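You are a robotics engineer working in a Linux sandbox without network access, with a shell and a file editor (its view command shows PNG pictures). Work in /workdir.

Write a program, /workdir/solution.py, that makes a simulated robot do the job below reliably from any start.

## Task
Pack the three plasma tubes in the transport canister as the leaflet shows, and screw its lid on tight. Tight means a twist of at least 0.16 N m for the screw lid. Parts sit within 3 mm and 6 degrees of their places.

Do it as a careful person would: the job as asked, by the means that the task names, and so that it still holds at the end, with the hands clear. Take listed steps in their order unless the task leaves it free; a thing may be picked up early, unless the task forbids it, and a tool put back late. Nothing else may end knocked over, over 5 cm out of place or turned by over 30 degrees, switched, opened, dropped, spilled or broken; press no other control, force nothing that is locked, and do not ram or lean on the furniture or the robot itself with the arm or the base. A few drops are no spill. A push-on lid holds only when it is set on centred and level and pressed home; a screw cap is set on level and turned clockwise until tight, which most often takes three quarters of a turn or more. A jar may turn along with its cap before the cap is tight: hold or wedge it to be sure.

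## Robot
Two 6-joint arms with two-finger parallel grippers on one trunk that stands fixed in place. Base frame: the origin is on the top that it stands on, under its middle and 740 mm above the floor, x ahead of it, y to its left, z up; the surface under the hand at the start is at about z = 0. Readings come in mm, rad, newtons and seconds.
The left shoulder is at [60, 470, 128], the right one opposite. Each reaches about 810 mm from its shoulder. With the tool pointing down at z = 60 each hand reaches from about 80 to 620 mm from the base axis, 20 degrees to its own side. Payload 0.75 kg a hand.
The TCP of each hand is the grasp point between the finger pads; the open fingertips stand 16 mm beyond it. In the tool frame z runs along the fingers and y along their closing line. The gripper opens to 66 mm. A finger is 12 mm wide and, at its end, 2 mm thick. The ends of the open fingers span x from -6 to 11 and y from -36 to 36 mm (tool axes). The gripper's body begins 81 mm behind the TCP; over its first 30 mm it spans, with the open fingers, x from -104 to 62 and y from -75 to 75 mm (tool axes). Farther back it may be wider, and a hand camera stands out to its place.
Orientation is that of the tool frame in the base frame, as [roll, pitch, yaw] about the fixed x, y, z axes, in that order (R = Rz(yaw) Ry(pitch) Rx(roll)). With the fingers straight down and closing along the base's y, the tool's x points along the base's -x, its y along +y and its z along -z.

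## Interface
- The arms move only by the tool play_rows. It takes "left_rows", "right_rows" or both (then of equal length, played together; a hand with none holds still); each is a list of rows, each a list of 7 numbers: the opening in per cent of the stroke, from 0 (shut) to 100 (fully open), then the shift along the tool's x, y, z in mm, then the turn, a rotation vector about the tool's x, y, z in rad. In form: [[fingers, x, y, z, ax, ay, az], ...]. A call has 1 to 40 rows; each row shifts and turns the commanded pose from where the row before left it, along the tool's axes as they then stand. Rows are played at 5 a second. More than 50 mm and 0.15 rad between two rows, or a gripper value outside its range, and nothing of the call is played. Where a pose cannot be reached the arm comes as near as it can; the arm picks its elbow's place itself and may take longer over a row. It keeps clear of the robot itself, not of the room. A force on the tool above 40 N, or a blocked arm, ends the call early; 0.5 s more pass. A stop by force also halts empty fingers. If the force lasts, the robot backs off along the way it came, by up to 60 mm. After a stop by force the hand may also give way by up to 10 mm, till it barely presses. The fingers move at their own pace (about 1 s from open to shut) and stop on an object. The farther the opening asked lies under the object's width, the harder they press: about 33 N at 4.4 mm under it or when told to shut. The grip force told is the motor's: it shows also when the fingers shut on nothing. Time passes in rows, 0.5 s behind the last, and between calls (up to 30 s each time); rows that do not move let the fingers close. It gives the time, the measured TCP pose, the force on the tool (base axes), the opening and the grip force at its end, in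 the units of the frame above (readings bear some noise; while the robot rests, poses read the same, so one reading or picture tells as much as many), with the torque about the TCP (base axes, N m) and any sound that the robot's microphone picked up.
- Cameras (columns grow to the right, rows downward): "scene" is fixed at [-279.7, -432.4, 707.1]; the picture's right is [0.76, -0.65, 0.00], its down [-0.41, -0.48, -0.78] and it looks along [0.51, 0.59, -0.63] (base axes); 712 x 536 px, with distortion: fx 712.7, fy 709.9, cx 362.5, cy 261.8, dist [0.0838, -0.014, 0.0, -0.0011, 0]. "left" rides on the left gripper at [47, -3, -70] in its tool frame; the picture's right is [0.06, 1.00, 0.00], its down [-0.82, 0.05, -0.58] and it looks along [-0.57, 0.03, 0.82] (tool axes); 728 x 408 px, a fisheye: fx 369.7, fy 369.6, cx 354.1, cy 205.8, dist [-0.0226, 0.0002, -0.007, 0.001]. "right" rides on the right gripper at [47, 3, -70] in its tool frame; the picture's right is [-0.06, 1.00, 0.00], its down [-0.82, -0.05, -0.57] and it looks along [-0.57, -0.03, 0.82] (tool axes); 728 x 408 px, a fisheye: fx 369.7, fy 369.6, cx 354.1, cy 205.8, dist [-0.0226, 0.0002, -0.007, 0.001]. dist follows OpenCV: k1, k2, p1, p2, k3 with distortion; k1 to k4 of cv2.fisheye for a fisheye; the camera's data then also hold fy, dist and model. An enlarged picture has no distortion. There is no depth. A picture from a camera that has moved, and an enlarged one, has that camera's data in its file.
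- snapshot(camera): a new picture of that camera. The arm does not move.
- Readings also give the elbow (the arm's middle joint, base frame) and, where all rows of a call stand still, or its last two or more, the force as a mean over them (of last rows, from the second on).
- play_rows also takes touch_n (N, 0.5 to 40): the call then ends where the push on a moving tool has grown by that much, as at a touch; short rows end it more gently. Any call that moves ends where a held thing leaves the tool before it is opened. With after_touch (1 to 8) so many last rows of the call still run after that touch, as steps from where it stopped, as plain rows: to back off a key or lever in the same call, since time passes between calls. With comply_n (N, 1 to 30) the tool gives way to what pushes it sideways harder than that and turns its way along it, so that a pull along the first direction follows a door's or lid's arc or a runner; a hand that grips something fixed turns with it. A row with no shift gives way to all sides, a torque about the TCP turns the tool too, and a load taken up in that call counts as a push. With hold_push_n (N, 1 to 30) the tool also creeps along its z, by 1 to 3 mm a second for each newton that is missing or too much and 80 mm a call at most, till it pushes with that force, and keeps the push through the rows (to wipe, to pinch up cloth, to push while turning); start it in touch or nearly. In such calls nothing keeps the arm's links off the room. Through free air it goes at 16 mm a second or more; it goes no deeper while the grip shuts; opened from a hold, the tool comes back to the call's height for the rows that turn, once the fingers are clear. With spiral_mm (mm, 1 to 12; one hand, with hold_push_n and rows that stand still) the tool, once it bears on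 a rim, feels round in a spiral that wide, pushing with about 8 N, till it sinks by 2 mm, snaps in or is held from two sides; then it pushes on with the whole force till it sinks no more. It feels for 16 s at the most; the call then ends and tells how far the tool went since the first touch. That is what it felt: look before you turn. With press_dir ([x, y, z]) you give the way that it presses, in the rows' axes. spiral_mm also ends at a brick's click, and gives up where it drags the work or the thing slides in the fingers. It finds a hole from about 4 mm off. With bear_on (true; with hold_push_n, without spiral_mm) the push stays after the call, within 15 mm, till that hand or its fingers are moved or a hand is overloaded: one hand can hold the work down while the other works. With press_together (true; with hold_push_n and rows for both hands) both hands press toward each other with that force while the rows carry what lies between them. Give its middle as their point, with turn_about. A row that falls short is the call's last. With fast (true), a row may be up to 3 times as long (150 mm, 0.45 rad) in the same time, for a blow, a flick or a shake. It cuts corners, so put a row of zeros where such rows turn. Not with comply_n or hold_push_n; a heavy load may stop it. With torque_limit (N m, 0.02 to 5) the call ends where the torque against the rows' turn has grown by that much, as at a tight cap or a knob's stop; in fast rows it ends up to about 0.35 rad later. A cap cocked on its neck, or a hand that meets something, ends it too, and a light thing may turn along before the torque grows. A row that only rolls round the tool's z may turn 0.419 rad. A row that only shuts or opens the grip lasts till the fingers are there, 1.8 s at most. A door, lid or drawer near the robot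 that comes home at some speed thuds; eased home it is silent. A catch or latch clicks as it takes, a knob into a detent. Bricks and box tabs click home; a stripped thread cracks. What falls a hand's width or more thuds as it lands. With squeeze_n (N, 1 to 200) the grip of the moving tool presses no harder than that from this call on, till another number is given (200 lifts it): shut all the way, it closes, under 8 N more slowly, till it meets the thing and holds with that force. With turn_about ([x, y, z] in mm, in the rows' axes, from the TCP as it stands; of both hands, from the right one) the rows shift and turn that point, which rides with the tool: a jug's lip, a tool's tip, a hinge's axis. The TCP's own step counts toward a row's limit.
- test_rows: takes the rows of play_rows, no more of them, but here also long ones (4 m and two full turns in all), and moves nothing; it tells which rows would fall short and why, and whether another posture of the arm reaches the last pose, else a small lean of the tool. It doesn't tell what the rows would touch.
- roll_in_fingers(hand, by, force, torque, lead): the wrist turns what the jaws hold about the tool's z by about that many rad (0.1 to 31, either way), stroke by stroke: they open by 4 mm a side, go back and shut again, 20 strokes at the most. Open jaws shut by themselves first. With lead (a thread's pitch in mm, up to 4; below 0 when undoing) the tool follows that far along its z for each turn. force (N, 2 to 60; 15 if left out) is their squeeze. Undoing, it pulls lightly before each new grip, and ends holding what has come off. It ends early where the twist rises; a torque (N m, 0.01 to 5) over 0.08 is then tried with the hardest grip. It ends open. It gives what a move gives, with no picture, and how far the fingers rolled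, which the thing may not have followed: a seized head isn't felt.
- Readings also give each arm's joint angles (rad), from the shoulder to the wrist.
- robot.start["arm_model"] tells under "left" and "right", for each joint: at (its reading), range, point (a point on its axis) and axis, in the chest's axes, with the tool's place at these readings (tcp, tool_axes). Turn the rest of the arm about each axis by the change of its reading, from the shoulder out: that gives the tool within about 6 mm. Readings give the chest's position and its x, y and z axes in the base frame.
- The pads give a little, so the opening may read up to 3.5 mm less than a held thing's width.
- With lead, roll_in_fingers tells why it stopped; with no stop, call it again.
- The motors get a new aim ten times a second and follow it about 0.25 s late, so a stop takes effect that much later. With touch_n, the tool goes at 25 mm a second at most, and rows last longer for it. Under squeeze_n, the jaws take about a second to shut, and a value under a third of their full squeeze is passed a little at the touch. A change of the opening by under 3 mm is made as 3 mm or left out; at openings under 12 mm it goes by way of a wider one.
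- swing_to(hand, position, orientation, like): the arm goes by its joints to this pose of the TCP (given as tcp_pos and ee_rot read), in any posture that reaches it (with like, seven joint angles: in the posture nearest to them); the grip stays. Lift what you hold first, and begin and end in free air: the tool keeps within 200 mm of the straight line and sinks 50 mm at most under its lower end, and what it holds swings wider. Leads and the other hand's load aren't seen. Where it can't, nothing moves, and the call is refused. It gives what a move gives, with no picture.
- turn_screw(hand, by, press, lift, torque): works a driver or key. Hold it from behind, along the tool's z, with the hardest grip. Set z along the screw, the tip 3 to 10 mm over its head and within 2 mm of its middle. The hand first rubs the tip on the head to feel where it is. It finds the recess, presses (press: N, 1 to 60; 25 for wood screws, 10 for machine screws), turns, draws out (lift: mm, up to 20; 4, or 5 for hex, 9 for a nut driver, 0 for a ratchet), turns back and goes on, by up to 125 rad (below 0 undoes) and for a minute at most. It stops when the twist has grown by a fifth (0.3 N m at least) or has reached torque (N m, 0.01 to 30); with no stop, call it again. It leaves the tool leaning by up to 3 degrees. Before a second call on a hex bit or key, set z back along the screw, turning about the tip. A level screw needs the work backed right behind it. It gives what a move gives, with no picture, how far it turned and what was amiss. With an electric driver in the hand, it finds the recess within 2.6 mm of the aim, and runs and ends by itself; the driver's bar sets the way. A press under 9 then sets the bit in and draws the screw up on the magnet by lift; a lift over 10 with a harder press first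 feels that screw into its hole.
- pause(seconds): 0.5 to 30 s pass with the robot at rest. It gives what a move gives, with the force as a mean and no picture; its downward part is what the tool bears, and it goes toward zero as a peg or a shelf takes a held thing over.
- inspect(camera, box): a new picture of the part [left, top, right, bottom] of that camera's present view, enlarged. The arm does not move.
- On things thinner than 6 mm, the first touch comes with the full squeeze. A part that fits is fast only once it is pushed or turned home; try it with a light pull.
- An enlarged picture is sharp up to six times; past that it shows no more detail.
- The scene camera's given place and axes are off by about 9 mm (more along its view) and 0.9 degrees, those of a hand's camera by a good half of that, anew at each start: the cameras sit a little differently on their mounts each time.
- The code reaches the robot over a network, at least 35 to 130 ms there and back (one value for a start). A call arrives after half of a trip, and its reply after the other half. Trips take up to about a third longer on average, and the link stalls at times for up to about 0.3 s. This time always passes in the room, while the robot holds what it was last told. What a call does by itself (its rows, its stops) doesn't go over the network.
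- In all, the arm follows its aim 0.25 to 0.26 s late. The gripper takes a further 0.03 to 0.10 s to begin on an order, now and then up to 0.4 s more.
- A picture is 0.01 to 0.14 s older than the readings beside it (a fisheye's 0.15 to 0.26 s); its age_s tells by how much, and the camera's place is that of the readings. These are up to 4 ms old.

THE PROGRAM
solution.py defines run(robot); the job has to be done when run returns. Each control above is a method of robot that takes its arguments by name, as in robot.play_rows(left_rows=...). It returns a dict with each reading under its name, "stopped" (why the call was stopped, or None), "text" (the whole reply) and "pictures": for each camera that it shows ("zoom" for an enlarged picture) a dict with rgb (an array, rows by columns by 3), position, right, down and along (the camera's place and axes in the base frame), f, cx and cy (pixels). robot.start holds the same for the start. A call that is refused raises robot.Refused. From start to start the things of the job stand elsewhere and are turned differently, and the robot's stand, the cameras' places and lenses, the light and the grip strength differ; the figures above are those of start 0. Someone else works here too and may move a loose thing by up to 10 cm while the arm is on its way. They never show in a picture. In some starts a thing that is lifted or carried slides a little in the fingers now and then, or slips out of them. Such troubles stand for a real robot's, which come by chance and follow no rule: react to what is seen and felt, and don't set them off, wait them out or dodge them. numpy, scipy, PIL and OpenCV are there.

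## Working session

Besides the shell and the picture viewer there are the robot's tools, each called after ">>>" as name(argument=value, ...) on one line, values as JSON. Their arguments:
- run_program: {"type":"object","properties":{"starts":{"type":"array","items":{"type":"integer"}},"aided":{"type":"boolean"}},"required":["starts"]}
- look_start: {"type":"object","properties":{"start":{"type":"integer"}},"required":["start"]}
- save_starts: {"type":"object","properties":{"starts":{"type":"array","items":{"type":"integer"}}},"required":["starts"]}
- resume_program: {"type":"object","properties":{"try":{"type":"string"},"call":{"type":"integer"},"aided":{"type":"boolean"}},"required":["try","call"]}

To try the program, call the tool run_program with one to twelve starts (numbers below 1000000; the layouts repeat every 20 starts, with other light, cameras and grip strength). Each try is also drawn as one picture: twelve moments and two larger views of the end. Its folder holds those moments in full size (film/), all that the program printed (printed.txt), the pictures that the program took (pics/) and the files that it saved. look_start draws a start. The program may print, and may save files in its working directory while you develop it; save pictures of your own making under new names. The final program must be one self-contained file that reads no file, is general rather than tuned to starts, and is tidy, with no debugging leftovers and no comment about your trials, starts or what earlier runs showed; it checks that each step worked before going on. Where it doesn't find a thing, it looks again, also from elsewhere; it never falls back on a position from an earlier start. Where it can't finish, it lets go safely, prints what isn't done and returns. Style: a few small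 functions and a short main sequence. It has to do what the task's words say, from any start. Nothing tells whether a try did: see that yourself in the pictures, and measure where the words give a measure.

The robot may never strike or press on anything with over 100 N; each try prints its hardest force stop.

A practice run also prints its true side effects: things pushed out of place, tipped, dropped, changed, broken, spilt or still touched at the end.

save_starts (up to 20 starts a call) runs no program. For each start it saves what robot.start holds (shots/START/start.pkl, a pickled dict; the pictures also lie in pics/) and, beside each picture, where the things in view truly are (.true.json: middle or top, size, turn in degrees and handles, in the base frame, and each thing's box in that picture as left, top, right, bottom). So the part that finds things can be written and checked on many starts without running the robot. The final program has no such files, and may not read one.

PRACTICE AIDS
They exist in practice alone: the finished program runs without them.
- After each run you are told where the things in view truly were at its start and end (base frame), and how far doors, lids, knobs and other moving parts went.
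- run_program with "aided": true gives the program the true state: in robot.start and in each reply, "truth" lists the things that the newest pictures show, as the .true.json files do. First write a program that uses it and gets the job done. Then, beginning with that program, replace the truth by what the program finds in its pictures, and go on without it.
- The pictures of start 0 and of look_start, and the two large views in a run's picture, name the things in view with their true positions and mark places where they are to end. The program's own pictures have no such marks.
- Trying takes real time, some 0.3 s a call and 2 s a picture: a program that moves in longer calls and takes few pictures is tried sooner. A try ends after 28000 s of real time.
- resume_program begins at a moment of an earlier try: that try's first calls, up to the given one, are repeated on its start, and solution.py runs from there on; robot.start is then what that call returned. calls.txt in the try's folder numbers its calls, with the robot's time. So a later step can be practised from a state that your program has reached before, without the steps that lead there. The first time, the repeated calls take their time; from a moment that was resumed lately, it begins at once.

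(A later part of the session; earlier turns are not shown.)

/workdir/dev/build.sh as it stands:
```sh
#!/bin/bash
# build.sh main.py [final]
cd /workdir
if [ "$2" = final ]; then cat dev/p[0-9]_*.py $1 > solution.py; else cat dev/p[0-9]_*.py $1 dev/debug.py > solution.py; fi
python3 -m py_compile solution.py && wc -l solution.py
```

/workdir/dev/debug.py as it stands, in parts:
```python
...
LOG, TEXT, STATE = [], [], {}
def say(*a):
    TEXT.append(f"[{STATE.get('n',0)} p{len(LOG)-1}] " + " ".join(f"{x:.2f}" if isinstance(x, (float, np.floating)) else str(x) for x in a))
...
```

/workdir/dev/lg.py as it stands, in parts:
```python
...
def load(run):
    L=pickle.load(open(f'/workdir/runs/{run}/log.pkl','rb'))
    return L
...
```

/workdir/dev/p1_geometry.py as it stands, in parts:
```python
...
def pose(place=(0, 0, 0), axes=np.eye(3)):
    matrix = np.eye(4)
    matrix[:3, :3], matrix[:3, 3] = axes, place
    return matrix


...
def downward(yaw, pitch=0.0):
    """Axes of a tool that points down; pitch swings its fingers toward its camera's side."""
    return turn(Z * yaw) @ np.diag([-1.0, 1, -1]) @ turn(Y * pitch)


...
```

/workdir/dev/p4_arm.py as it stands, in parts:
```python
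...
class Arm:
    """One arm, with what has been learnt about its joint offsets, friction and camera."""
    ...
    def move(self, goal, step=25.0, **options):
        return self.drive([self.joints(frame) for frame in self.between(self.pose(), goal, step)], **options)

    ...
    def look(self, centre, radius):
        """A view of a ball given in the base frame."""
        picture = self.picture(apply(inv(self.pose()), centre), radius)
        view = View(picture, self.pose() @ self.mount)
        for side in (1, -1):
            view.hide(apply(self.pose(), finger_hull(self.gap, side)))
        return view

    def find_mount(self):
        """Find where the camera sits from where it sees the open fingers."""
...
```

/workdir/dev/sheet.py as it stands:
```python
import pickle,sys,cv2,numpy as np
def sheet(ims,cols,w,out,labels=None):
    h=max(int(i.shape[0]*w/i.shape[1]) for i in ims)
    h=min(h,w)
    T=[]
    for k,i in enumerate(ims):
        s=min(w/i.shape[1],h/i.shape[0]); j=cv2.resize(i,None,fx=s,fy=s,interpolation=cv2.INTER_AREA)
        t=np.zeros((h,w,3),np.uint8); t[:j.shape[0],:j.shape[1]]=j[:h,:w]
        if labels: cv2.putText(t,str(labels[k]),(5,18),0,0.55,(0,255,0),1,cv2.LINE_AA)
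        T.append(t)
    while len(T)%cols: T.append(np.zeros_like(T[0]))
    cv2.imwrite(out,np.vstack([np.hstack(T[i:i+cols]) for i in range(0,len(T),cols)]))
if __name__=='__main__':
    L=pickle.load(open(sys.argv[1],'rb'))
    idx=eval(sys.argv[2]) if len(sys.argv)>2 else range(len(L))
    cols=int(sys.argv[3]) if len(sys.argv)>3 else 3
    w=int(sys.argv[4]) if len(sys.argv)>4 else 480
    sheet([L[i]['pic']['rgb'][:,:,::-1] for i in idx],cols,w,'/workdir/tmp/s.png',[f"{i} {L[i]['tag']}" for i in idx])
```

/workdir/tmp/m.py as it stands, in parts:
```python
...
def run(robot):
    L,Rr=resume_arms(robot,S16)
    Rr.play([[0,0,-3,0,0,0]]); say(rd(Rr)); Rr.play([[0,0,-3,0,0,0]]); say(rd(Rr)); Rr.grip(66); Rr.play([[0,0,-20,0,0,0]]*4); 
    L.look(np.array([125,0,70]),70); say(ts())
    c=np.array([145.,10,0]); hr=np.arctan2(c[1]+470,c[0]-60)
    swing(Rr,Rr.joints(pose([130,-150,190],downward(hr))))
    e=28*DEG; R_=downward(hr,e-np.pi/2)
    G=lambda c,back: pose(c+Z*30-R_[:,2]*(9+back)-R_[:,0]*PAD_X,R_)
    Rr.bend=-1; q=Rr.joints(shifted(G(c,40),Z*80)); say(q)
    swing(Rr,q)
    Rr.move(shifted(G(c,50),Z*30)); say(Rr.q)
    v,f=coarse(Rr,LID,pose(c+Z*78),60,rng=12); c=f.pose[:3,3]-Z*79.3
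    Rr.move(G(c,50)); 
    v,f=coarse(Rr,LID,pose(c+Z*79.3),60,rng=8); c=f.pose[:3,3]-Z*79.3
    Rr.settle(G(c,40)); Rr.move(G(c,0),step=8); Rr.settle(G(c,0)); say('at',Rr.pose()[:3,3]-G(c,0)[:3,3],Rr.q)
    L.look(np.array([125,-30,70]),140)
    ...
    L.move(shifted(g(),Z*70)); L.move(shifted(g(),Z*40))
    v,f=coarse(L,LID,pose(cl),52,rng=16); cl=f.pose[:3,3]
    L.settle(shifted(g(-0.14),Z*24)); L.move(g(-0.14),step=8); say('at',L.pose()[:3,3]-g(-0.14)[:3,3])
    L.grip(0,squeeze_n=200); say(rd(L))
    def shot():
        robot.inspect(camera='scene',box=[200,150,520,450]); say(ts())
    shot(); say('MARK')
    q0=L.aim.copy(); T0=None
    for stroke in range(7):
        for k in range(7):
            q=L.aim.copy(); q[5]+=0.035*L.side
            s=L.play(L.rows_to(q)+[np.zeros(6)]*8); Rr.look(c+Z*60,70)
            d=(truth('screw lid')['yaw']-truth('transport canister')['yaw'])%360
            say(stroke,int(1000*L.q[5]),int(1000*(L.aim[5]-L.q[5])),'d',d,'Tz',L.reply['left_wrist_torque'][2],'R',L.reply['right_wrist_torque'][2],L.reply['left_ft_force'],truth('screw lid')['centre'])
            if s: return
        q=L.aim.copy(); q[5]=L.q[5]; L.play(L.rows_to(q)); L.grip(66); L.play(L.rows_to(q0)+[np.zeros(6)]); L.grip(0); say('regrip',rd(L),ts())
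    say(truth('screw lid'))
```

>>> resume_program(try="018_start16", call=330, aided=true)

```text
start 16: the program ran to its end; ended at 563 s after 159 calls; force stops 0; side effects: tc can is still touched; tc lid is still touched; picture: runs/020_start16/film.png
truly, at the start (base frame, mm): transport canister middle [140.0, 2.0, 31.0], turned -104.0 degrees; absorbent pad middle [85.0, 229.0, 18.0], turned -82.0 degrees; foam insert middle [269.0, 235.0, 25.0], turned -66.0 degrees; plasma tube middle [95.0, 160.0, 51.0], turned -82.0 degrees; plasma tube middle [135.0, 165.0, 51.0], turned -82.0 degrees; plasma tube middle [174.0, 171.0, 51.0], turned -82.0 degrees; screw lid middle [89.0, -220.0, 41.0], turned -30.0 degrees; canister leaflet middle [383.0, -36.0, 133.0], turned -96.0 degrees; tube board middle [124.0, 204.0, 19.0], turned -82.0 degrees; lid board middle [114.0, -198.0, 7.0], turned -76.0 degrees
truly, at the end (base frame, mm): transport canister middle [143.0, 14.0, 31.0], turned -100.0 degrees; screw lid middle [143.0, 14.0, 80.0], turned 103.0 degrees; tube board middle [124.0, 204.0, 19.0], turned -82.0 degrees; lid board middle [119.0, -202.0, 7.0], turned -81.0 degrees; canister leaflet middle [383.0, -36.0, 133.0], turned -96.0 degrees
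```

```bash
cd /workdir; cat runs/020_start16/say.txt | cut -c1-250 | tail -n +9
```

```text
[13 p4] lid [145.1   9.3  80.5] ax[ 0.002 -0.022  1.   ] 0.78 1.00
[22 p4] at [ 1.258 -0.186 -0.617] [ 1.394  0.332  2.282  0.03  -0.552  0.038]
[25 p6] held F[-0.7, -4.8, 1.9] T[0.05, -0.03, 0.06] gap 51.8 g 30.5 at [145.6   3.1  37.7] lid [143.0, 12.0, 80.0] y165.0 t0 [50.0, 110.0] | ter [143.0, 12.0, 31.0] y-100.0 t0 [0.0, 63.0]
[26 p6] swing [-0.003 -0.003  0.021  0.003 -0.011 -0.003] [1.316, 0.009, 0.0, 1.66, -0.07, 1.473, -0.424]
[29 p7] lid [130.5   8.3  78.4] ax[0.    0.004 1.   ] 0.85 1.00
[31 p7] at [-0.538  0.251 -1.185]
[32 p7] F[-0.6, 0.5, 8.3] T[0.17, -0.12, -0.04] gap 58.8 g 30.6 at [130.2   5.2 108.2]
[33 p8] lid [143.0, 13.0, 80.0] y165.0 t0 [50.0, 110.0] | ter [143.0, 12.0, 31.0] y-100.0 t0 [0.0, 62.0]
[33 p8] MARK
[35 p9] 0 -190 -15 d 264.00 Tz 0.29 R -0.09 [-0.6, 7.6, 3.9] [143.0, 13.0, 80.0]
[37 p10] 0 -223 -17 d 262.00 Tz 0.22 R -0.13 [-0.6, 7.4, 3.4] [143.0, 13.0, 80.0]
[39 p11] 0 -244 -31 d 261.00 Tz 0.37 R -0.25 [-1.0, 11.4, 1.0] [143.0, 13.0, 80.0]
[41 p12] 0 -291 -19 d 258.00 Tz 0.32 R -0.22 [0.0, 7.1, 4.6] [143.0, 13.0, 80.0]
[43 p13] 0 -323 -22 d 256.00 Tz 0.32 R -0.24 [2.5, -8.9, 12.6] [143.0, 13.0, 80.0]
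[45 p14] 0 -360 -20 d 254.00 Tz 0.31 R -0.25 [0.8, 1.1, 7.0] [143.0, 13.0, 80.0]
[47 p15] 0 -390 -25 d 252.00 Tz 0.41 R -0.33 [1.6, 0.3, 5.7] [143.0, 13.0, 80.0]
[51 p15] regrip F[1.0, 5.3, 1.6] T[-0.22, -0.02, -0.03] gap 58.8 g 31.1 at [129.8   6.4 105.3] lid [143.0, 13.0, 80.0] y152.0 t0 [50.0, 109.0] | ter [143.0, 13.0, 31.0] y-100.0 t0 [0.0, 62.0]
[53 p16] 1 -176 -29 d 252.00 Tz 0.39 R -0.29 [1.0, 0.4, 4.8] [143.0, 13.0, 80.0]
[55 p17] 1 -213 -27 d 251.00 Tz 0.42 R -0.29 [0.5, 0.4, 4.6] [143.0, 13.0, 80.0]
[57 p18] 1 -238 -37 d 249.00 Tz 0.53 R -0.43 [0.9, -0.9, 6.1] [143.0, 13.0, 80.0]
[59 p19] 1 -292 -18 d 246.00 Tz 0.28 R -0.24 [0.5, 1.1, 4.9] [143.0, 13.0, 80.0]
[61 p20] 1 -332 -13 d 244.00 Tz 0.20 R -0.15 [-0.5, 9.7, -0.2] [143.0, 13.0, 80.0]
[63 p21] 1 -366 -14 d 242.00 Tz 0.23 R -0.21 [-0.4, 4.9, 2.9] [143.0, 13.0, 80.0]
[65 p22] 1 -392 -23 d 240.00 Tz 0.35 R -0.28 [0.3, -1.6, 5.1] [143.0, 13.0, 80.0]
[69 p22] regrip F[0.1, 11.1, -0.3] T[-0.25, -0.1, -0.03] gap 58.5 g 31.3 at [129.6   6.6 105.3] lid [143.0, 13.0, 80.0] y140.0 t0 [50.0, 109.0] | ter [143.0, 13.0, 31.0] y-100.0 t0 [0.0, 62.0]
[71 p23] 2 -181 -24 d 240.00 Tz 0.32 R -0.21 [-0.1, 6.4, 2.1] [143.0, 13.0, 80.0]
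[73 p24] 2 -206 -34 d 239.00 Tz 0.52 R -0.34 [0.9, -1.2, 5.9] [143.0, 13.0, 80.0]
[75 p25] 2 -248 -28 d 236.00 Tz 0.48 R -0.30 [-0.9, 3.6, 3.2] [143.0, 13.0, 80.0]
[77 p26] 2 -286 -25 d 234.00 Tz 0.40 R -0.33 [1.5, -2.6, 5.4] [143.0, 13.0, 80.0]
[79 p27] 2 -326 -19 d 232.00 Tz 0.29 R -0.21 [0.1, 2.3, 3.1] [143.0, 13.0, 80.0]
[81 p28] 2 -359 -21 d 230.00 Tz 0.39 R -0.29 [0.9, -0.3, 3.5] [143.0, 13.0, 80.0]
[83 p29] 2 -388 -27 d 228.00 Tz 0.44 R -0.31 [0.1, 6.6, 1.4] [143.0, 13.0, 80.0]
[87 p29] regrip F[0.4, 10.8, 0.4] T[-0.25, -0.09, -0.06] gap 58.8 g 30.6 at [129.9   6.2 104.9] lid [143.0, 13.0, 80.0] y128.0 t0 [50.0, 109.0] | ter [143.0, 13.0, 31.0] y-100.0 t0 [0.0, 62.0]
[89 p30] 3 -180 -25 d 228.00 Tz 0.36 R -0.28 [-0.8, 5.2, 1.1] [143.0, 14.0, 80.0]
[91 p31] 3 -209 -32 d 227.00 Tz 0.49 R -0.35 [-1.2, 8.2, 0.2] [143.0, 14.0, 80.0]
[93 p32] 3 -237 -38 d 226.00 Tz 0.60 R -0.42 [-0.2, 5.2, 1.9] [143.0, 14.0, 80.0]
[95 p33] 3 -287 -24 d 224.00 Tz 0.41 R -0.35 [0.2, -3.6, 7.3] [143.0, 14.0, 80.0]
[97 p34] 3 -322 -23 d 222.00 Tz 0.42 R -0.33 [1.0, -0.3, 3.8] [144.0, 14.0, 80.0]
[99 p35] 3 -355 -26 d 220.00 Tz 0.41 R -0.33 [0.1, -0.5, 4.3] [144.0, 14.0, 80.0]
[101 p36] 3 -390 -25 d 219.00 Tz 0.43 R -0.32 [1.7, -1.7, 4.6] [144.0, 14.0, 80.0]
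[105 p36] regrip F[0.7, 2.0, 0.9] T[-0.2, -0.11, -0.02] gap 58.8 g 31.2 at [129.7   6.  104.1] lid [144.0, 14.0, 80.0] y118.0 t0 [50.0, 109.0] | ter [144.0, 13.0, 31.0] y-101.0 t0 [0.0, 62.0]
[107 p37] 4 -175 -30 d 218.00 Tz 0.41 R -0.31 [1.3, 2.8, 2.7] [143.0, 14.0, 80.0]
[109 p38] 4 -200 -40 d 217.00 Tz 0.65 R -0.52 [1.8, -7.1, 6.3] [143.0, 14.0, 80.0]
[111 p39] 4 -237 -39 d 216.00 Tz 0.56 R -0.48 [-0.9, 3.2, 0.7] [143.0, 14.0, 80.0]
[113 p40] 4 -271 -39 d 216.00 Tz 0.61 R -0.48 [1.2, -1.9, 4.3] [143.0, 14.0, 80.0]
[115 p41] 4 -304 -41 d 217.00 Tz 0.65 R -0.47 [0.5, 0.8, 3.1] [143.0, 14.0, 80.0]
[117 p42] 4 -335 -45 d 216.00 Tz 0.65 R -0.51 [0.4, 1.1, 3.4] [144.0, 14.0, 80.0]
[119 p43] 4 -380 -35 d 215.00 Tz 0.60 R -0.47 [0.5, 1.4, 2.2] [144.0, 14.0, 80.0]
[123 p43] regrip F[0.3, 5.9, 0.5] T[-0.35, -0.05, -0.02] gap 58.5 g 31.0 at [130.    5.9 103.7] lid [144.0, 14.0, 80.0] y114.0 t0 [50.0, 110.0] | ter [144.0, 13.0, 31.0] y-101.0 t0 [0.0, 62.0]
[125 p44] 5 -175 -31 d 214.00 Tz 0.41 R -0.30 [-0.2, 1.7, 1.9] [143.0, 14.0, 80.0]
[127 p45] 5 -205 -35 d 212.00 Tz 0.57 R -0.43 [0.6, -2.8, 4.9] [143.0, 14.0, 80.0]
[129 p46] 5 -246 -30 d 210.00 Tz 0.53 R -0.39 [1.2, -3.4, 5.6] [143.0, 14.0, 80.0]
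[131 p47] 5 -272 -38 d 209.00 Tz 0.55 R -0.45 [-0.8, 4.7, 1.0] [143.0, 14.0, 80.0]
[133 p48] 5 -312 -33 d 207.00 Tz 0.57 R -0.45 [1.1, -0.2, 2.7] [143.0, 14.0, 80.0]
[135 p49] 5 -341 -39 d 206.00 Tz 0.71 R -0.52 [0.3, -2.5, 5.2] [144.0, 14.0, 80.0]
[137 p50] 5 -372 -43 d 204.00 Tz 0.73 R -0.54 [0.8, -1.5, 3.9] [144.0, 14.0, 80.0]
[141 p50] regrip F[1.5, -4.0, 6.4] T[0.48, 0.0, 0.0] gap 59.0 g 31.0 at [129.9   6.8 103.6] lid [144.0, 14.0, 80.0] y103.0 t0 [50.0, 109.0] | ter [144.0, 13.0, 31.0] y-101.0 t0 [0.0, 62.0]
[143 p51] 6 -180 -25 d 203.00 Tz 0.40 R -0.31 [-1.0, 10.1, -0.6] [143.0, 14.0, 80.0]
[145 p52] 6 -199 -41 d 204.00 Tz 0.71 R -0.53 [1.1, 4.3, 1.7] [143.0, 14.0, 80.0]
[147 p53] 6 -228 -47 d 204.00 Tz 0.72 R -0.57 [-0.6, 10.6, 0.2] [144.0, 14.0, 80.0]
[149 p54] 6 -271 -39 d 204.00 Tz 0.70 R -0.55 [0.1, -1.7, 3.2] [144.0, 14.0, 80.0]
[151 p55] 6 -304 -41 d 203.00 Tz 0.70 R -0.59 [0.1, 3.4, 2.1] [144.0, 14.0, 80.0]
[153 p56] 6 -334 -46 d 203.00 Tz 0.78 R -0.62 [0.7, 3.6, 0.2] [144.0, 14.0, 80.0]
[155 p57] 6 -366 -49 d 203.00 Tz 0.75 R -0.64 [0.4, 2.5, 1.4] [144.0, 14.0, 80.0]
[159 p57] regrip F[0.2, 6.9, 0.6] T[-0.42, -0.13, -0.04] gap 59.0 g 30.4 at [129.6   5.4 103.2] lid [144.0, 14.0, 80.0] y102.0 t0 [50.0, 110.0] | ter [144.0, 13.0, 31.0] y-101.0 t0 [0.0, 62.0]
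[159 p57] {'name': 'screw lid', 'centre': [144.0, 14.0, 80.0], 'size': [60.0, 60.0, 59.0], 'yaw': 102.0, 'tilt': 0, 'foot_top_z': [50.0, 110.0]}
```

```bash
cd /workdir; sed -i 's/e=28\*DEG/e=32*DEG/; s/c+Z\*30-R_\[:,2\]\*(9+back)/c+Z*18-R_[:,2]*(10+back)/; s/range(7):$/range(7):/; s/for stroke in range(7)/for stroke in range(6)/' tmp/m.py; cat dev/t_base.py tmp/m.py > tmp/main.py; dev/build.sh tmp/main.py
```

```text
650 solution.py
```

>>> resume_program(try="018_start16", call=330, aided=true)

```text
start 16: the program ran to its end; ended at 541 s after 141 calls; force stops 0; side effects: tc can is still touched; tc lid is still touched; picture: runs/021_start16/film.png
truly, at the start (base frame, mm): transport canister middle [140.0, 2.0, 31.0], turned -104.0 degrees; absorbent pad middle [85.0, 229.0, 18.0], turned -82.0 degrees; foam insert middle [269.0, 235.0, 25.0], turned -66.0 degrees; plasma tube middle [95.0, 160.0, 51.0], turned -82.0 degrees; plasma tube middle [135.0, 165.0, 51.0], turned -82.0 degrees; plasma tube middle [174.0, 171.0, 51.0], turned -82.0 degrees; screw lid middle [89.0, -220.0, 41.0], turned -30.0 degrees; canister leaflet middle [383.0, -36.0, 133.0], turned -96.0 degrees; tube board middle [124.0, 204.0, 19.0], turned -82.0 degrees; lid board middle [114.0, -198.0, 7.0], turned -76.0 degrees
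truly, at the end (base frame, mm): transport canister middle [144.0, 9.0, 34.0], turned -102.0 degrees; screw lid middle [143.0, 8.0, 83.0], turned 102.0 degrees; tube board middle [124.0, 204.0, 19.0], turned -82.0 degrees; lid board middle [119.0, -202.0, 7.0], turned -81.0 degrees; canister leaflet middle [383.0, -36.0, 133.0], turned -96.0 degrees
```

```bash
cd /workdir; cat runs/021_start16/say.txt | cut -c1-170 | tail -n +9 | sed 's/\[143.0, 1..0, 80.0\]//'
```

```text
[13 p4] lid [145.1   8.7  80.6] ax[ 0.    -0.047  0.999] 0.73 1.00
[21 p4] at [-0.057  0.133  0.718] [ 1.393  0.339  2.261  0.012 -0.477  0.048]
[24 p6] held F[-0.4, 7.4, -0.4] T[-0.05, 0.02, -0.06] gap 51.5 g 30.6 at [145.1   1.5  28.1] lid  y164.0 t0 [51.0, 110.0] | ter [143.0, 11.0, 31.0] y-1
[25 p6] swing [-0.001 -0.003  0.021  0.    -0.009 -0.004] [1.318, 0.01, 0.0, 1.66, -0.073, 1.475, -0.424]
[28 p7] lid [130.7   5.7  77. ] ax[0.006 0.002 1.   ] 0.88 1.00
[31 p7] at [-0.111 -0.311 -1.042]
[32 p7] F[1.2, -8.5, 10.5] T[0.4, 0.05, 0.05] gap 58.5 g 30.6 at [130.4   1.7 106.1]
[33 p8] lid  y164.0 t0 [50.0, 110.0] | ter [143.0, 9.0, 31.0] y-101.0 t0 [0.0, 62.0]
[33 p8] MARK
[35 p9] 0 -200 -7 d 263.00 Tz 0.07 R -0.10 [-0.5, 6.6, 1.7] [143.0, 9.0, 80.0]
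[37 p10] 0 -237 -5 d 261.00 Tz 0.05 R -0.07 [-0.7, 6.5, 1.3] [143.0, 9.0, 80.0]
[39 p11] 0 -273 -3 d 259.00 Tz 0.04 R -0.08 [-1.0, 6.2, 1.4] [143.0, 9.0, 80.0]
[41 p12] 0 -302 -9 d 257.00 Tz 0.06 R -0.06 [-1.3, 6.4, 1.9] [143.0, 9.0, 80.0]
[43 p13] 0 -339 -7 d 255.00 Tz 0.07 R -0.06 [-0.7, 0.8, 3.2] [143.0, 9.0, 80.0]
[45 p14] 0 -374 -7 d 253.00 Tz 0.08 R -0.03 [-0.4, 2.4, 3.0] [143.0, 9.0, 80.0]
[47 p15] 0 -413 -3 d 251.00 Tz 0.14 R -0.07 [1.0, -4.3, 6.7] [143.0, 9.0, 80.0]
[51 p15] regrip F[1.4, -2.5, 3.2] T[-0.04, -0.07, -0.07] gap 58.8 g 30.9 at [130.    2.5 104. ] lid [143.0, 9.0, 80.0] y150.0 t0 [50.0, 110.0] | ter [143.0, 9.0, 31.0] y-
[53 p16] 1 -204 -3 d 249.00 Tz 0.06 R -0.03 [1.0, -7.5, 4.9] [143.0, 9.0, 80.0]
[55 p17] 1 -236 -6 d 247.00 Tz 0.06 R -0.04 [0.4, -4.1, 4.3] [143.0, 9.0, 80.0]
[57 p18] 1 -270 -7 d 245.00 Tz 0.09 R -0.08 [1.0, -4.8, 4.0] [143.0, 9.0, 80.0]
[59 p19] 1 -308 -4 d 243.00 Tz 0.07 R 0.00 [-0.4, 2.5, 1.7] [143.0, 9.0, 80.0]
[61 p20] 1 -346 -1 d 241.00 Tz 0.03 R -0.01 [0.5, 1.9, 2.3] [143.0, 9.0, 80.0]
[63 p21] 1 -381 0 d 239.00 Tz 0.04 R 0.02 [-0.3, 3.6, 2.9] [143.0, 9.0, 81.0]
[65 p22] 1 -414 -2 d 237.00 Tz 0.05 R -0.03 [-0.2, 2.9, 1.1] [143.0, 9.0, 81.0]
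[69 p22] regrip F[0.0, 7.3, -0.3] T[-0.3, -0.09, -0.06] gap 58.5 g 31.3 at [129.9   2.9 104. ] lid [143.0, 9.0, 81.0] y136.0 t0 [51.0, 110.0] | ter [143.0, 9.0, 32.0] y-1
[71 p23] 2 -207 0 d 236.00 Tz 0.04 R 0.05 [-0.2, 6.1, 0.6] [143.0, 9.0, 81.0]
[73 p24] 2 -237 -5 d 234.00 Tz 0.07 R -0.05 [-0.9, -0.1, 3.9] [143.0, 9.0, 81.0]
[75 p25] 2 -280 2 d 232.00 Tz 0.08 R -0.02 [-0.5, -0.6, 3.1] [143.0, 9.0, 81.0]
[77 p26] 2 -307 -4 d 230.00 Tz 0.06 R -0.04 [-0.4, -0.7, 2.6] [143.0, 9.0, 81.0]
[79 p27] 2 -342 -5 d 228.00 Tz 0.09 R -0.06 [0.3, 3.5, 2.2] [143.0, 9.0, 81.0]
[81 p28] 2 -375 -6 d 226.00 Tz 0.16 R -0.07 [0.2, -0.9, 3.8] [143.0, 9.0, 81.0]
[83 p29] 2 -410 -6 d 224.00 Tz 0.14 R -0.07 [-0.4, -1.6, 2.9] [143.0, 9.0, 81.0]
[87 p29] regrip F[0.6, -3.1, 3.3] T[0.01, -0.1, 0.03] gap 59.0 g 30.8 at [130.3   2.4 103.8] lid [143.0, 9.0, 81.0] y123.0 t0 [51.0, 111.0] | ter [143.0, 9.0, 32.0] y-101
[89 p30] 3 -200 -7 d 223.00 Tz 0.16 R -0.07 [-0.1, 0.8, 2.6] [143.0, 9.0, 81.0]
[91 p31] 3 -231 -10 d 221.00 Tz 0.17 R -0.09 [-0.2, 1.4, 2.1] [143.0, 9.0, 82.0]
[93 p32] 3 -267 -10 d 219.00 Tz 0.19 R -0.09 [0.6, 2.8, 2.4] [144.0, 9.0, 81.0]
[95 p33] 3 -301 -10 d 217.00 Tz 0.22 R -0.16 [-0.9, 6.5, 1.8] [144.0, 9.0, 82.0]
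[97 p34] 3 -332 -14 d 215.00 Tz 0.28 R -0.14 [0.0, -1.5, 4.4] [144.0, 9.0, 82.0]
[99 p35] 3 -364 -17 d 214.00 Tz 0.30 R -0.17 [0.8, -7.2, 6.0] [144.0, 9.0, 81.0]
[101 p36] 3 -396 -21 d 212.00 Tz 0.30 R -0.24 [-0.1, 1.3, 2.4] [144.0, 9.0, 81.0]
[105 p36] regrip F[0.5, -1.8, 3.4] T[0.26, 0.11, 0.01] gap 58.5 g 30.6 at [130.1   3.4 103.2] lid [144.0, 9.0, 81.0] y111.0 t0 [52.0, 111.0] | ter [143.0, 9.0, 33.0] y-10
[107 p37] 4 -185 -21 d 211.00 Tz 0.29 R -0.22 [-1.2, 6.4, 0.5] [143.0, 9.0, 82.0]
[109 p38] 4 -218 -24 d 210.00 Tz 0.32 R -0.19 [0.7, -2.4, 3.1] [143.0, 9.0, 82.0]
[111 p39] 4 -256 -21 d 207.00 Tz 0.31 R -0.20 [-1.0, 3.0, 0.7] [143.0, 9.0, 82.0]
[113 p40] 4 -296 -16 d 205.00 Tz 0.31 R -0.19 [-0.2, 0.9, 1.8] [143.0, 9.0, 82.0]
[115 p41] 4 -322 -24 d 204.00 Tz 0.34 R -0.20 [-0.4, 5.7, 0.6] [144.0, 9.0, 82.0]
[117 p42] 4 -343 -38 d 203.00 Tz 0.61 R -0.45 [-0.3, 0.4, 3.4] [144.0, 9.0, 82.0]
[119 p43] 4 -371 -46 d 204.00 Tz 0.74 R -0.55 [0.0, 2.2, 2.0] [144.0, 8.0, 82.0]
[123 p43] regrip F[-1.7, 9.7, 0.3] T[-0.34, -0.12, -0.04] gap 59.0 g 30.6 at [130.3   2.8 102.9] lid [144.0, 8.0, 82.0] y102.0 t1 [52.0, 112.0] | ter [144.0, 9.0, 33.0] y
[125 p44] 5 -182 -24 d 203.00 Tz 0.41 R -0.32 [-0.4, 5.0, -0.2] [143.0, 9.0, 82.0]
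[127 p45] 5 -196 -46 d 204.00 Tz 0.68 R -0.50 [0.2, -0.7, 2.4] [144.0, 9.0, 82.0]
[129 p46] 5 -231 -46 d 204.00 Tz 0.79 R -0.61 [1.7, -3.2, 2.9] [144.0, 9.0, 82.0]
[131 p47] 5 -276 -36 d 203.00 Tz 0.60 R -0.50 [-1.2, 4.0, 1.0] [145.0, 8.0, 82.0]
[133 p48] 5 -312 -34 d 203.00 Tz 0.54 R -0.49 [0.4, 6.1, -0.6] [145.0, 8.0, 82.0]
[135 p49] 5 -347 -34 d 203.00 Tz 0.63 R -0.50 [1.1, -0.2, 1.5] [145.0, 8.0, 82.0]
[137 p50] 5 -374 -42 d 203.00 Tz 0.70 R -0.55 [-0.2, 3.6, 0.3] [145.0, 8.0, 82.0]
[141 p50] regrip F[1.6, -5.9, 4.2] T[0.19, 0.13, -0.01] gap 59.0 g 31.1 at [130.3   2.8 101.9] lid [145.0, 8.0, 82.0] y101.0 t1 [52.0, 113.0] | ter [144.0, 9.0, 34.0] y-1
[141 p50] {'name': 'screw lid', 'centre': [145.0, 8.0, 82.0], 'size': [60.0, 60.0, 59.0], 'yaw': 101.0, 'tilt': 1, 'foot_top_z': [52.0, 113.0]}
```

```bash
cd /workdir
python3 dev/lg.py 011_start16 "[2,3]" 2 728; python3 - <<'EOF'
import sys; sys.path.insert(0,'/workdir/dev')
import lg,numpy as np
np.set_printoptions(precision=2,suppress=True)
L=lg.load('011_start16')
for e in L[2:4]: print(e['tool'],e['pic']['f'],e['pic']['cx'],e['pic']['cy'])
for t in L[2]['truth']+L[3]['truth']: print(t)
EOF
```

```text
[[ -1.     0.     0.01 198.9 ]
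 [  0.     1.    -0.01 252.2 ]
 [ -0.01  -0.01  -1.   233.4 ]
 [  0.     0.     0.     1.  ]] 324.2 503.6 617.5
[[  -1.     -0.      0.02  197.1 ]
 [  -0.      1.      0.02 -304.  ]
 [  -0.02    0.02   -1.    234.6 ]
 [   0.      0.      0.      1.  ]] 281.5 124.2 603.6
{'name': 'transport canister', 'centre': [140.0, 2.0, 31.0], 'size': [53.0, 53.0, 62.0], 'yaw': -104.0, 'tilt': 0, 'foot_top_z': [0.0, 62.0]}
{'name': 'absorbent pad', 'centre': [85.0, 229.0, 18.0], 'size': [45.0, 45.0, 16.0], 'yaw': -82.0, 'tilt': 0, 'foot_top_z': [10.0, 26.0]}
{'name': 'foam insert', 'centre': [269.0, 235.0, 25.0], 'size': [45.0, 45.0, 50.0], 'yaw': -66.0, 'tilt': 0, 'foot_top_z': [0.0, 50.0]}
{'name': 'plasma tube', 'centre': [95.0, 160.0, 51.0], 'size': [16.0, 16.0, 81.0], 'yaw': -82.0, 'tilt': 0, 'foot_top_z': [10.0, 91.0]}
{'name': 'plasma tube', 'centre': [135.0, 165.0, 51.0], 'size': [16.0, 16.0, 81.0], 'yaw': -82.0, 'tilt': 0, 'foot_top_z': [10.0, 91.0]}
{'name': 'plasma tube', 'centre': [174.0, 171.0, 51.0], 'size': [16.0, 16.0, 81.0], 'yaw': -82.0, 'tilt': 0, 'foot_top_z': [10.0, 91.0]}
{'name': 'screw lid', 'centre': [89.0, -220.0, 41.0], 'size': [60.0, 60.0, 59.0], 'yaw': -30.0, 'tilt': 0, 'foot_top_z': [11.0, 70.0]}
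{'name': 'tube board', 'centre': [124.0, 204.0, 19.0], 'size': [150.0, 170.0, 38.0], 'yaw': -82.0, 'tilt': 0, 'foot_top_z': [0.0, 38.0]}
{'name': 'lid board', 'centre': [114.0, -198.0, 7.0], 'size': [110.0, 120.0, 13.0], 'yaw': -76.0, 'tilt': 0, 'foot_top_z': [0.0, 13.0]}
{'name': 'canister leaflet', 'centre': [383.0, -36.0, 133.0], 'size': [420.0, 193.0, 265.0], 'yaw': -96.0, 'tilt': 0, 'foot_top_z': [0.0, 265.0]}
{'name': 'transport canister', 'centre': [140.0, 2.0, 31.0], 'size': [53.0, 53.0, 62.0], 'yaw': -104.0, 'tilt': 0, 'foot_top_z': [0.0, 62.0]}
{'name': 'absorbent pad', 'centre': [85.0, 229.0, 18.0], 'size': [45.0, 45.0, 16.0], 'yaw': -82.0, 'tilt': 0, 'foot_top_z': [10.0, 26.0]}
{'name': 'foam insert', 'centre': [269.0, 235.0, 25.0], 'size': [45.0, 45.0, 50.0], 'yaw': -66.0, 'tilt': 0, 'foot_top_z': [0.0, 50.0]}
{'name': 'plasma tube', 'centre': [95.0, 160.0, 51.0], 'size': [16.0, 16.0, 81.0], 'yaw': -82.0, 'tilt': 0, 'foot_top_z': [10.0, 91.0]}
{'name': 'plasma tube', 'centre': [135.0, 165.0, 51.0], 'size': [16.0, 16.0, 81.0], 'yaw': -82.0, 'tilt': 0, 'foot_top_z': [10.0, 91.0]}
{'name': 'plasma tube', 'centre': [174.0, 171.0, 51.0], 'size': [16.0, 16.0, 81.0], 'yaw': -82.0, 'tilt': 0, 'foot_top_z': [10.0, 91.0]}
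{'name': 'screw lid', 'centre': [89.0, -220.0, 41.0], 'size': [60.0, 60.0, 59.0], 'yaw': -30.0, 'tilt': 0, 'foot_top_z': [11.0, 70.0]}
{'name': 'tube board', 'centre': [124.0, 204.0, 19.0], 'size': [150.0, 170.0, 38.0], 'yaw': -82.0, 'tilt': 0, 'foot_top_z': [0.0, 38.0]}
{'name': 'lid board', 'centre': [114.0, -198.0, 7.0], 'size': [110.0, 120.0, 13.0], 'yaw': -76.0, 'tilt': 0, 'foot_top_z': [0.0, 13.0]}
{'name': 'canister leaflet', 'centre': [383.0, -36.0, 133.0], 'size': [420.0, 193.0, 265.0], 'yaw': -96.0, 'tilt': 0, 'foot_top_z': [0.0, 265.0]}
```

View /workdir/tmp/s.png

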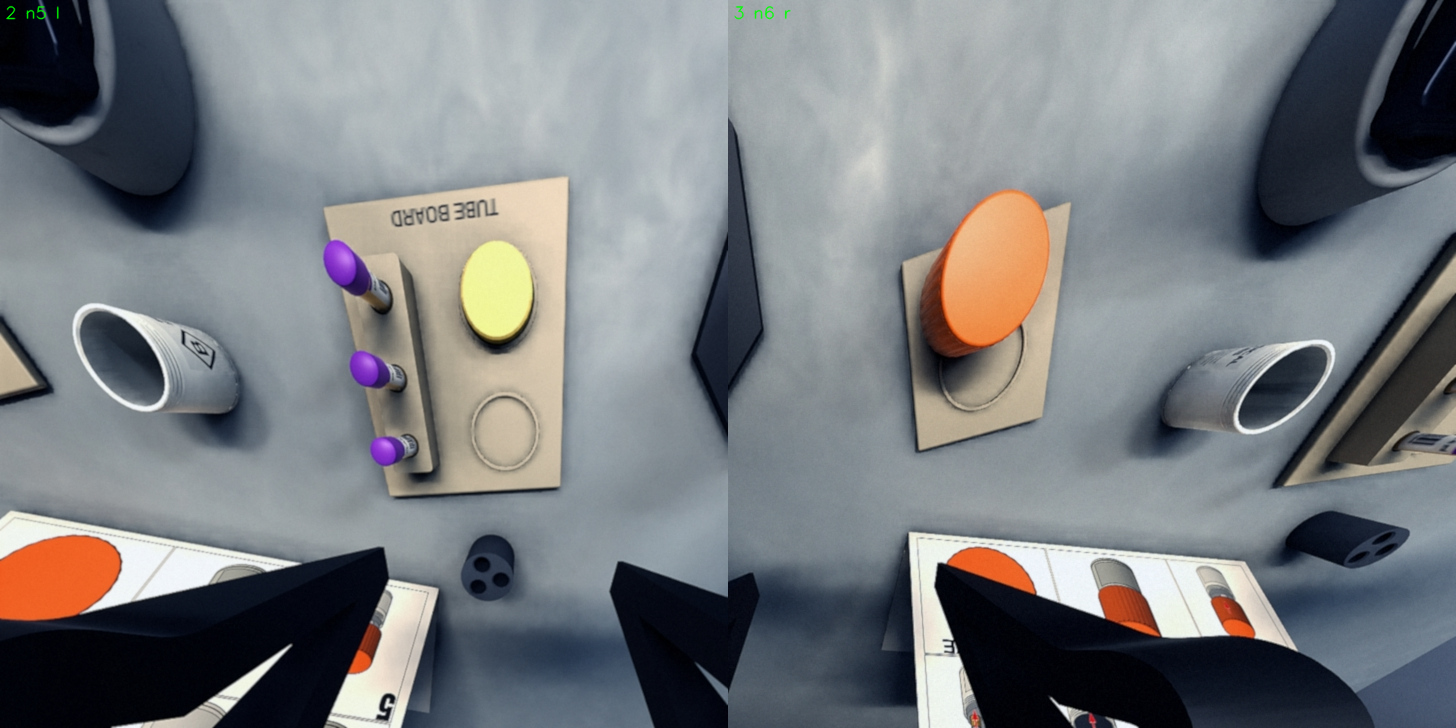

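```bash
cd /workdir; cat > tmp/m.py <<'EOF'
def run(robot):
    A=[Arm(robot,'left'),Arm(robot,'right')]
    for a in A[::-1]: a.move(pose([80,-230*a.side,250],downward(0,-0.2)))
    for a in A:
        say(a.find_mount(),a.mount[:3,3],a.q)
        a.look(np.array([150,-180*a.side,0]),330); LOG[-1]['tag']='wide'
        for t in LOG[-1]['truth']:
            if t['size'][0]<70 and (t['centre'][1]*a.side<-60 or 'canister' in t['name']):
                a.look(np.array(t['centre']),65); LOG[-1]['tag']=t['name']; LOG[-1]['true']=t
    for a in A:
        a.move(pose([190,-190*a.side,230],downward(a.side*np.pi/2,-0.45)))
        a.look(np.array([150,-150*a.side,0]),330); LOG[-1]['tag']='wide'; say(a.q)
        a.move(pose([200,-380*a.side,230],downward(0)))
EOF
cat dev/t_base.py tmp/m.py > tmp/main.py; dev/build.sh tmp/main.py
```

```text
622 solution.py
```

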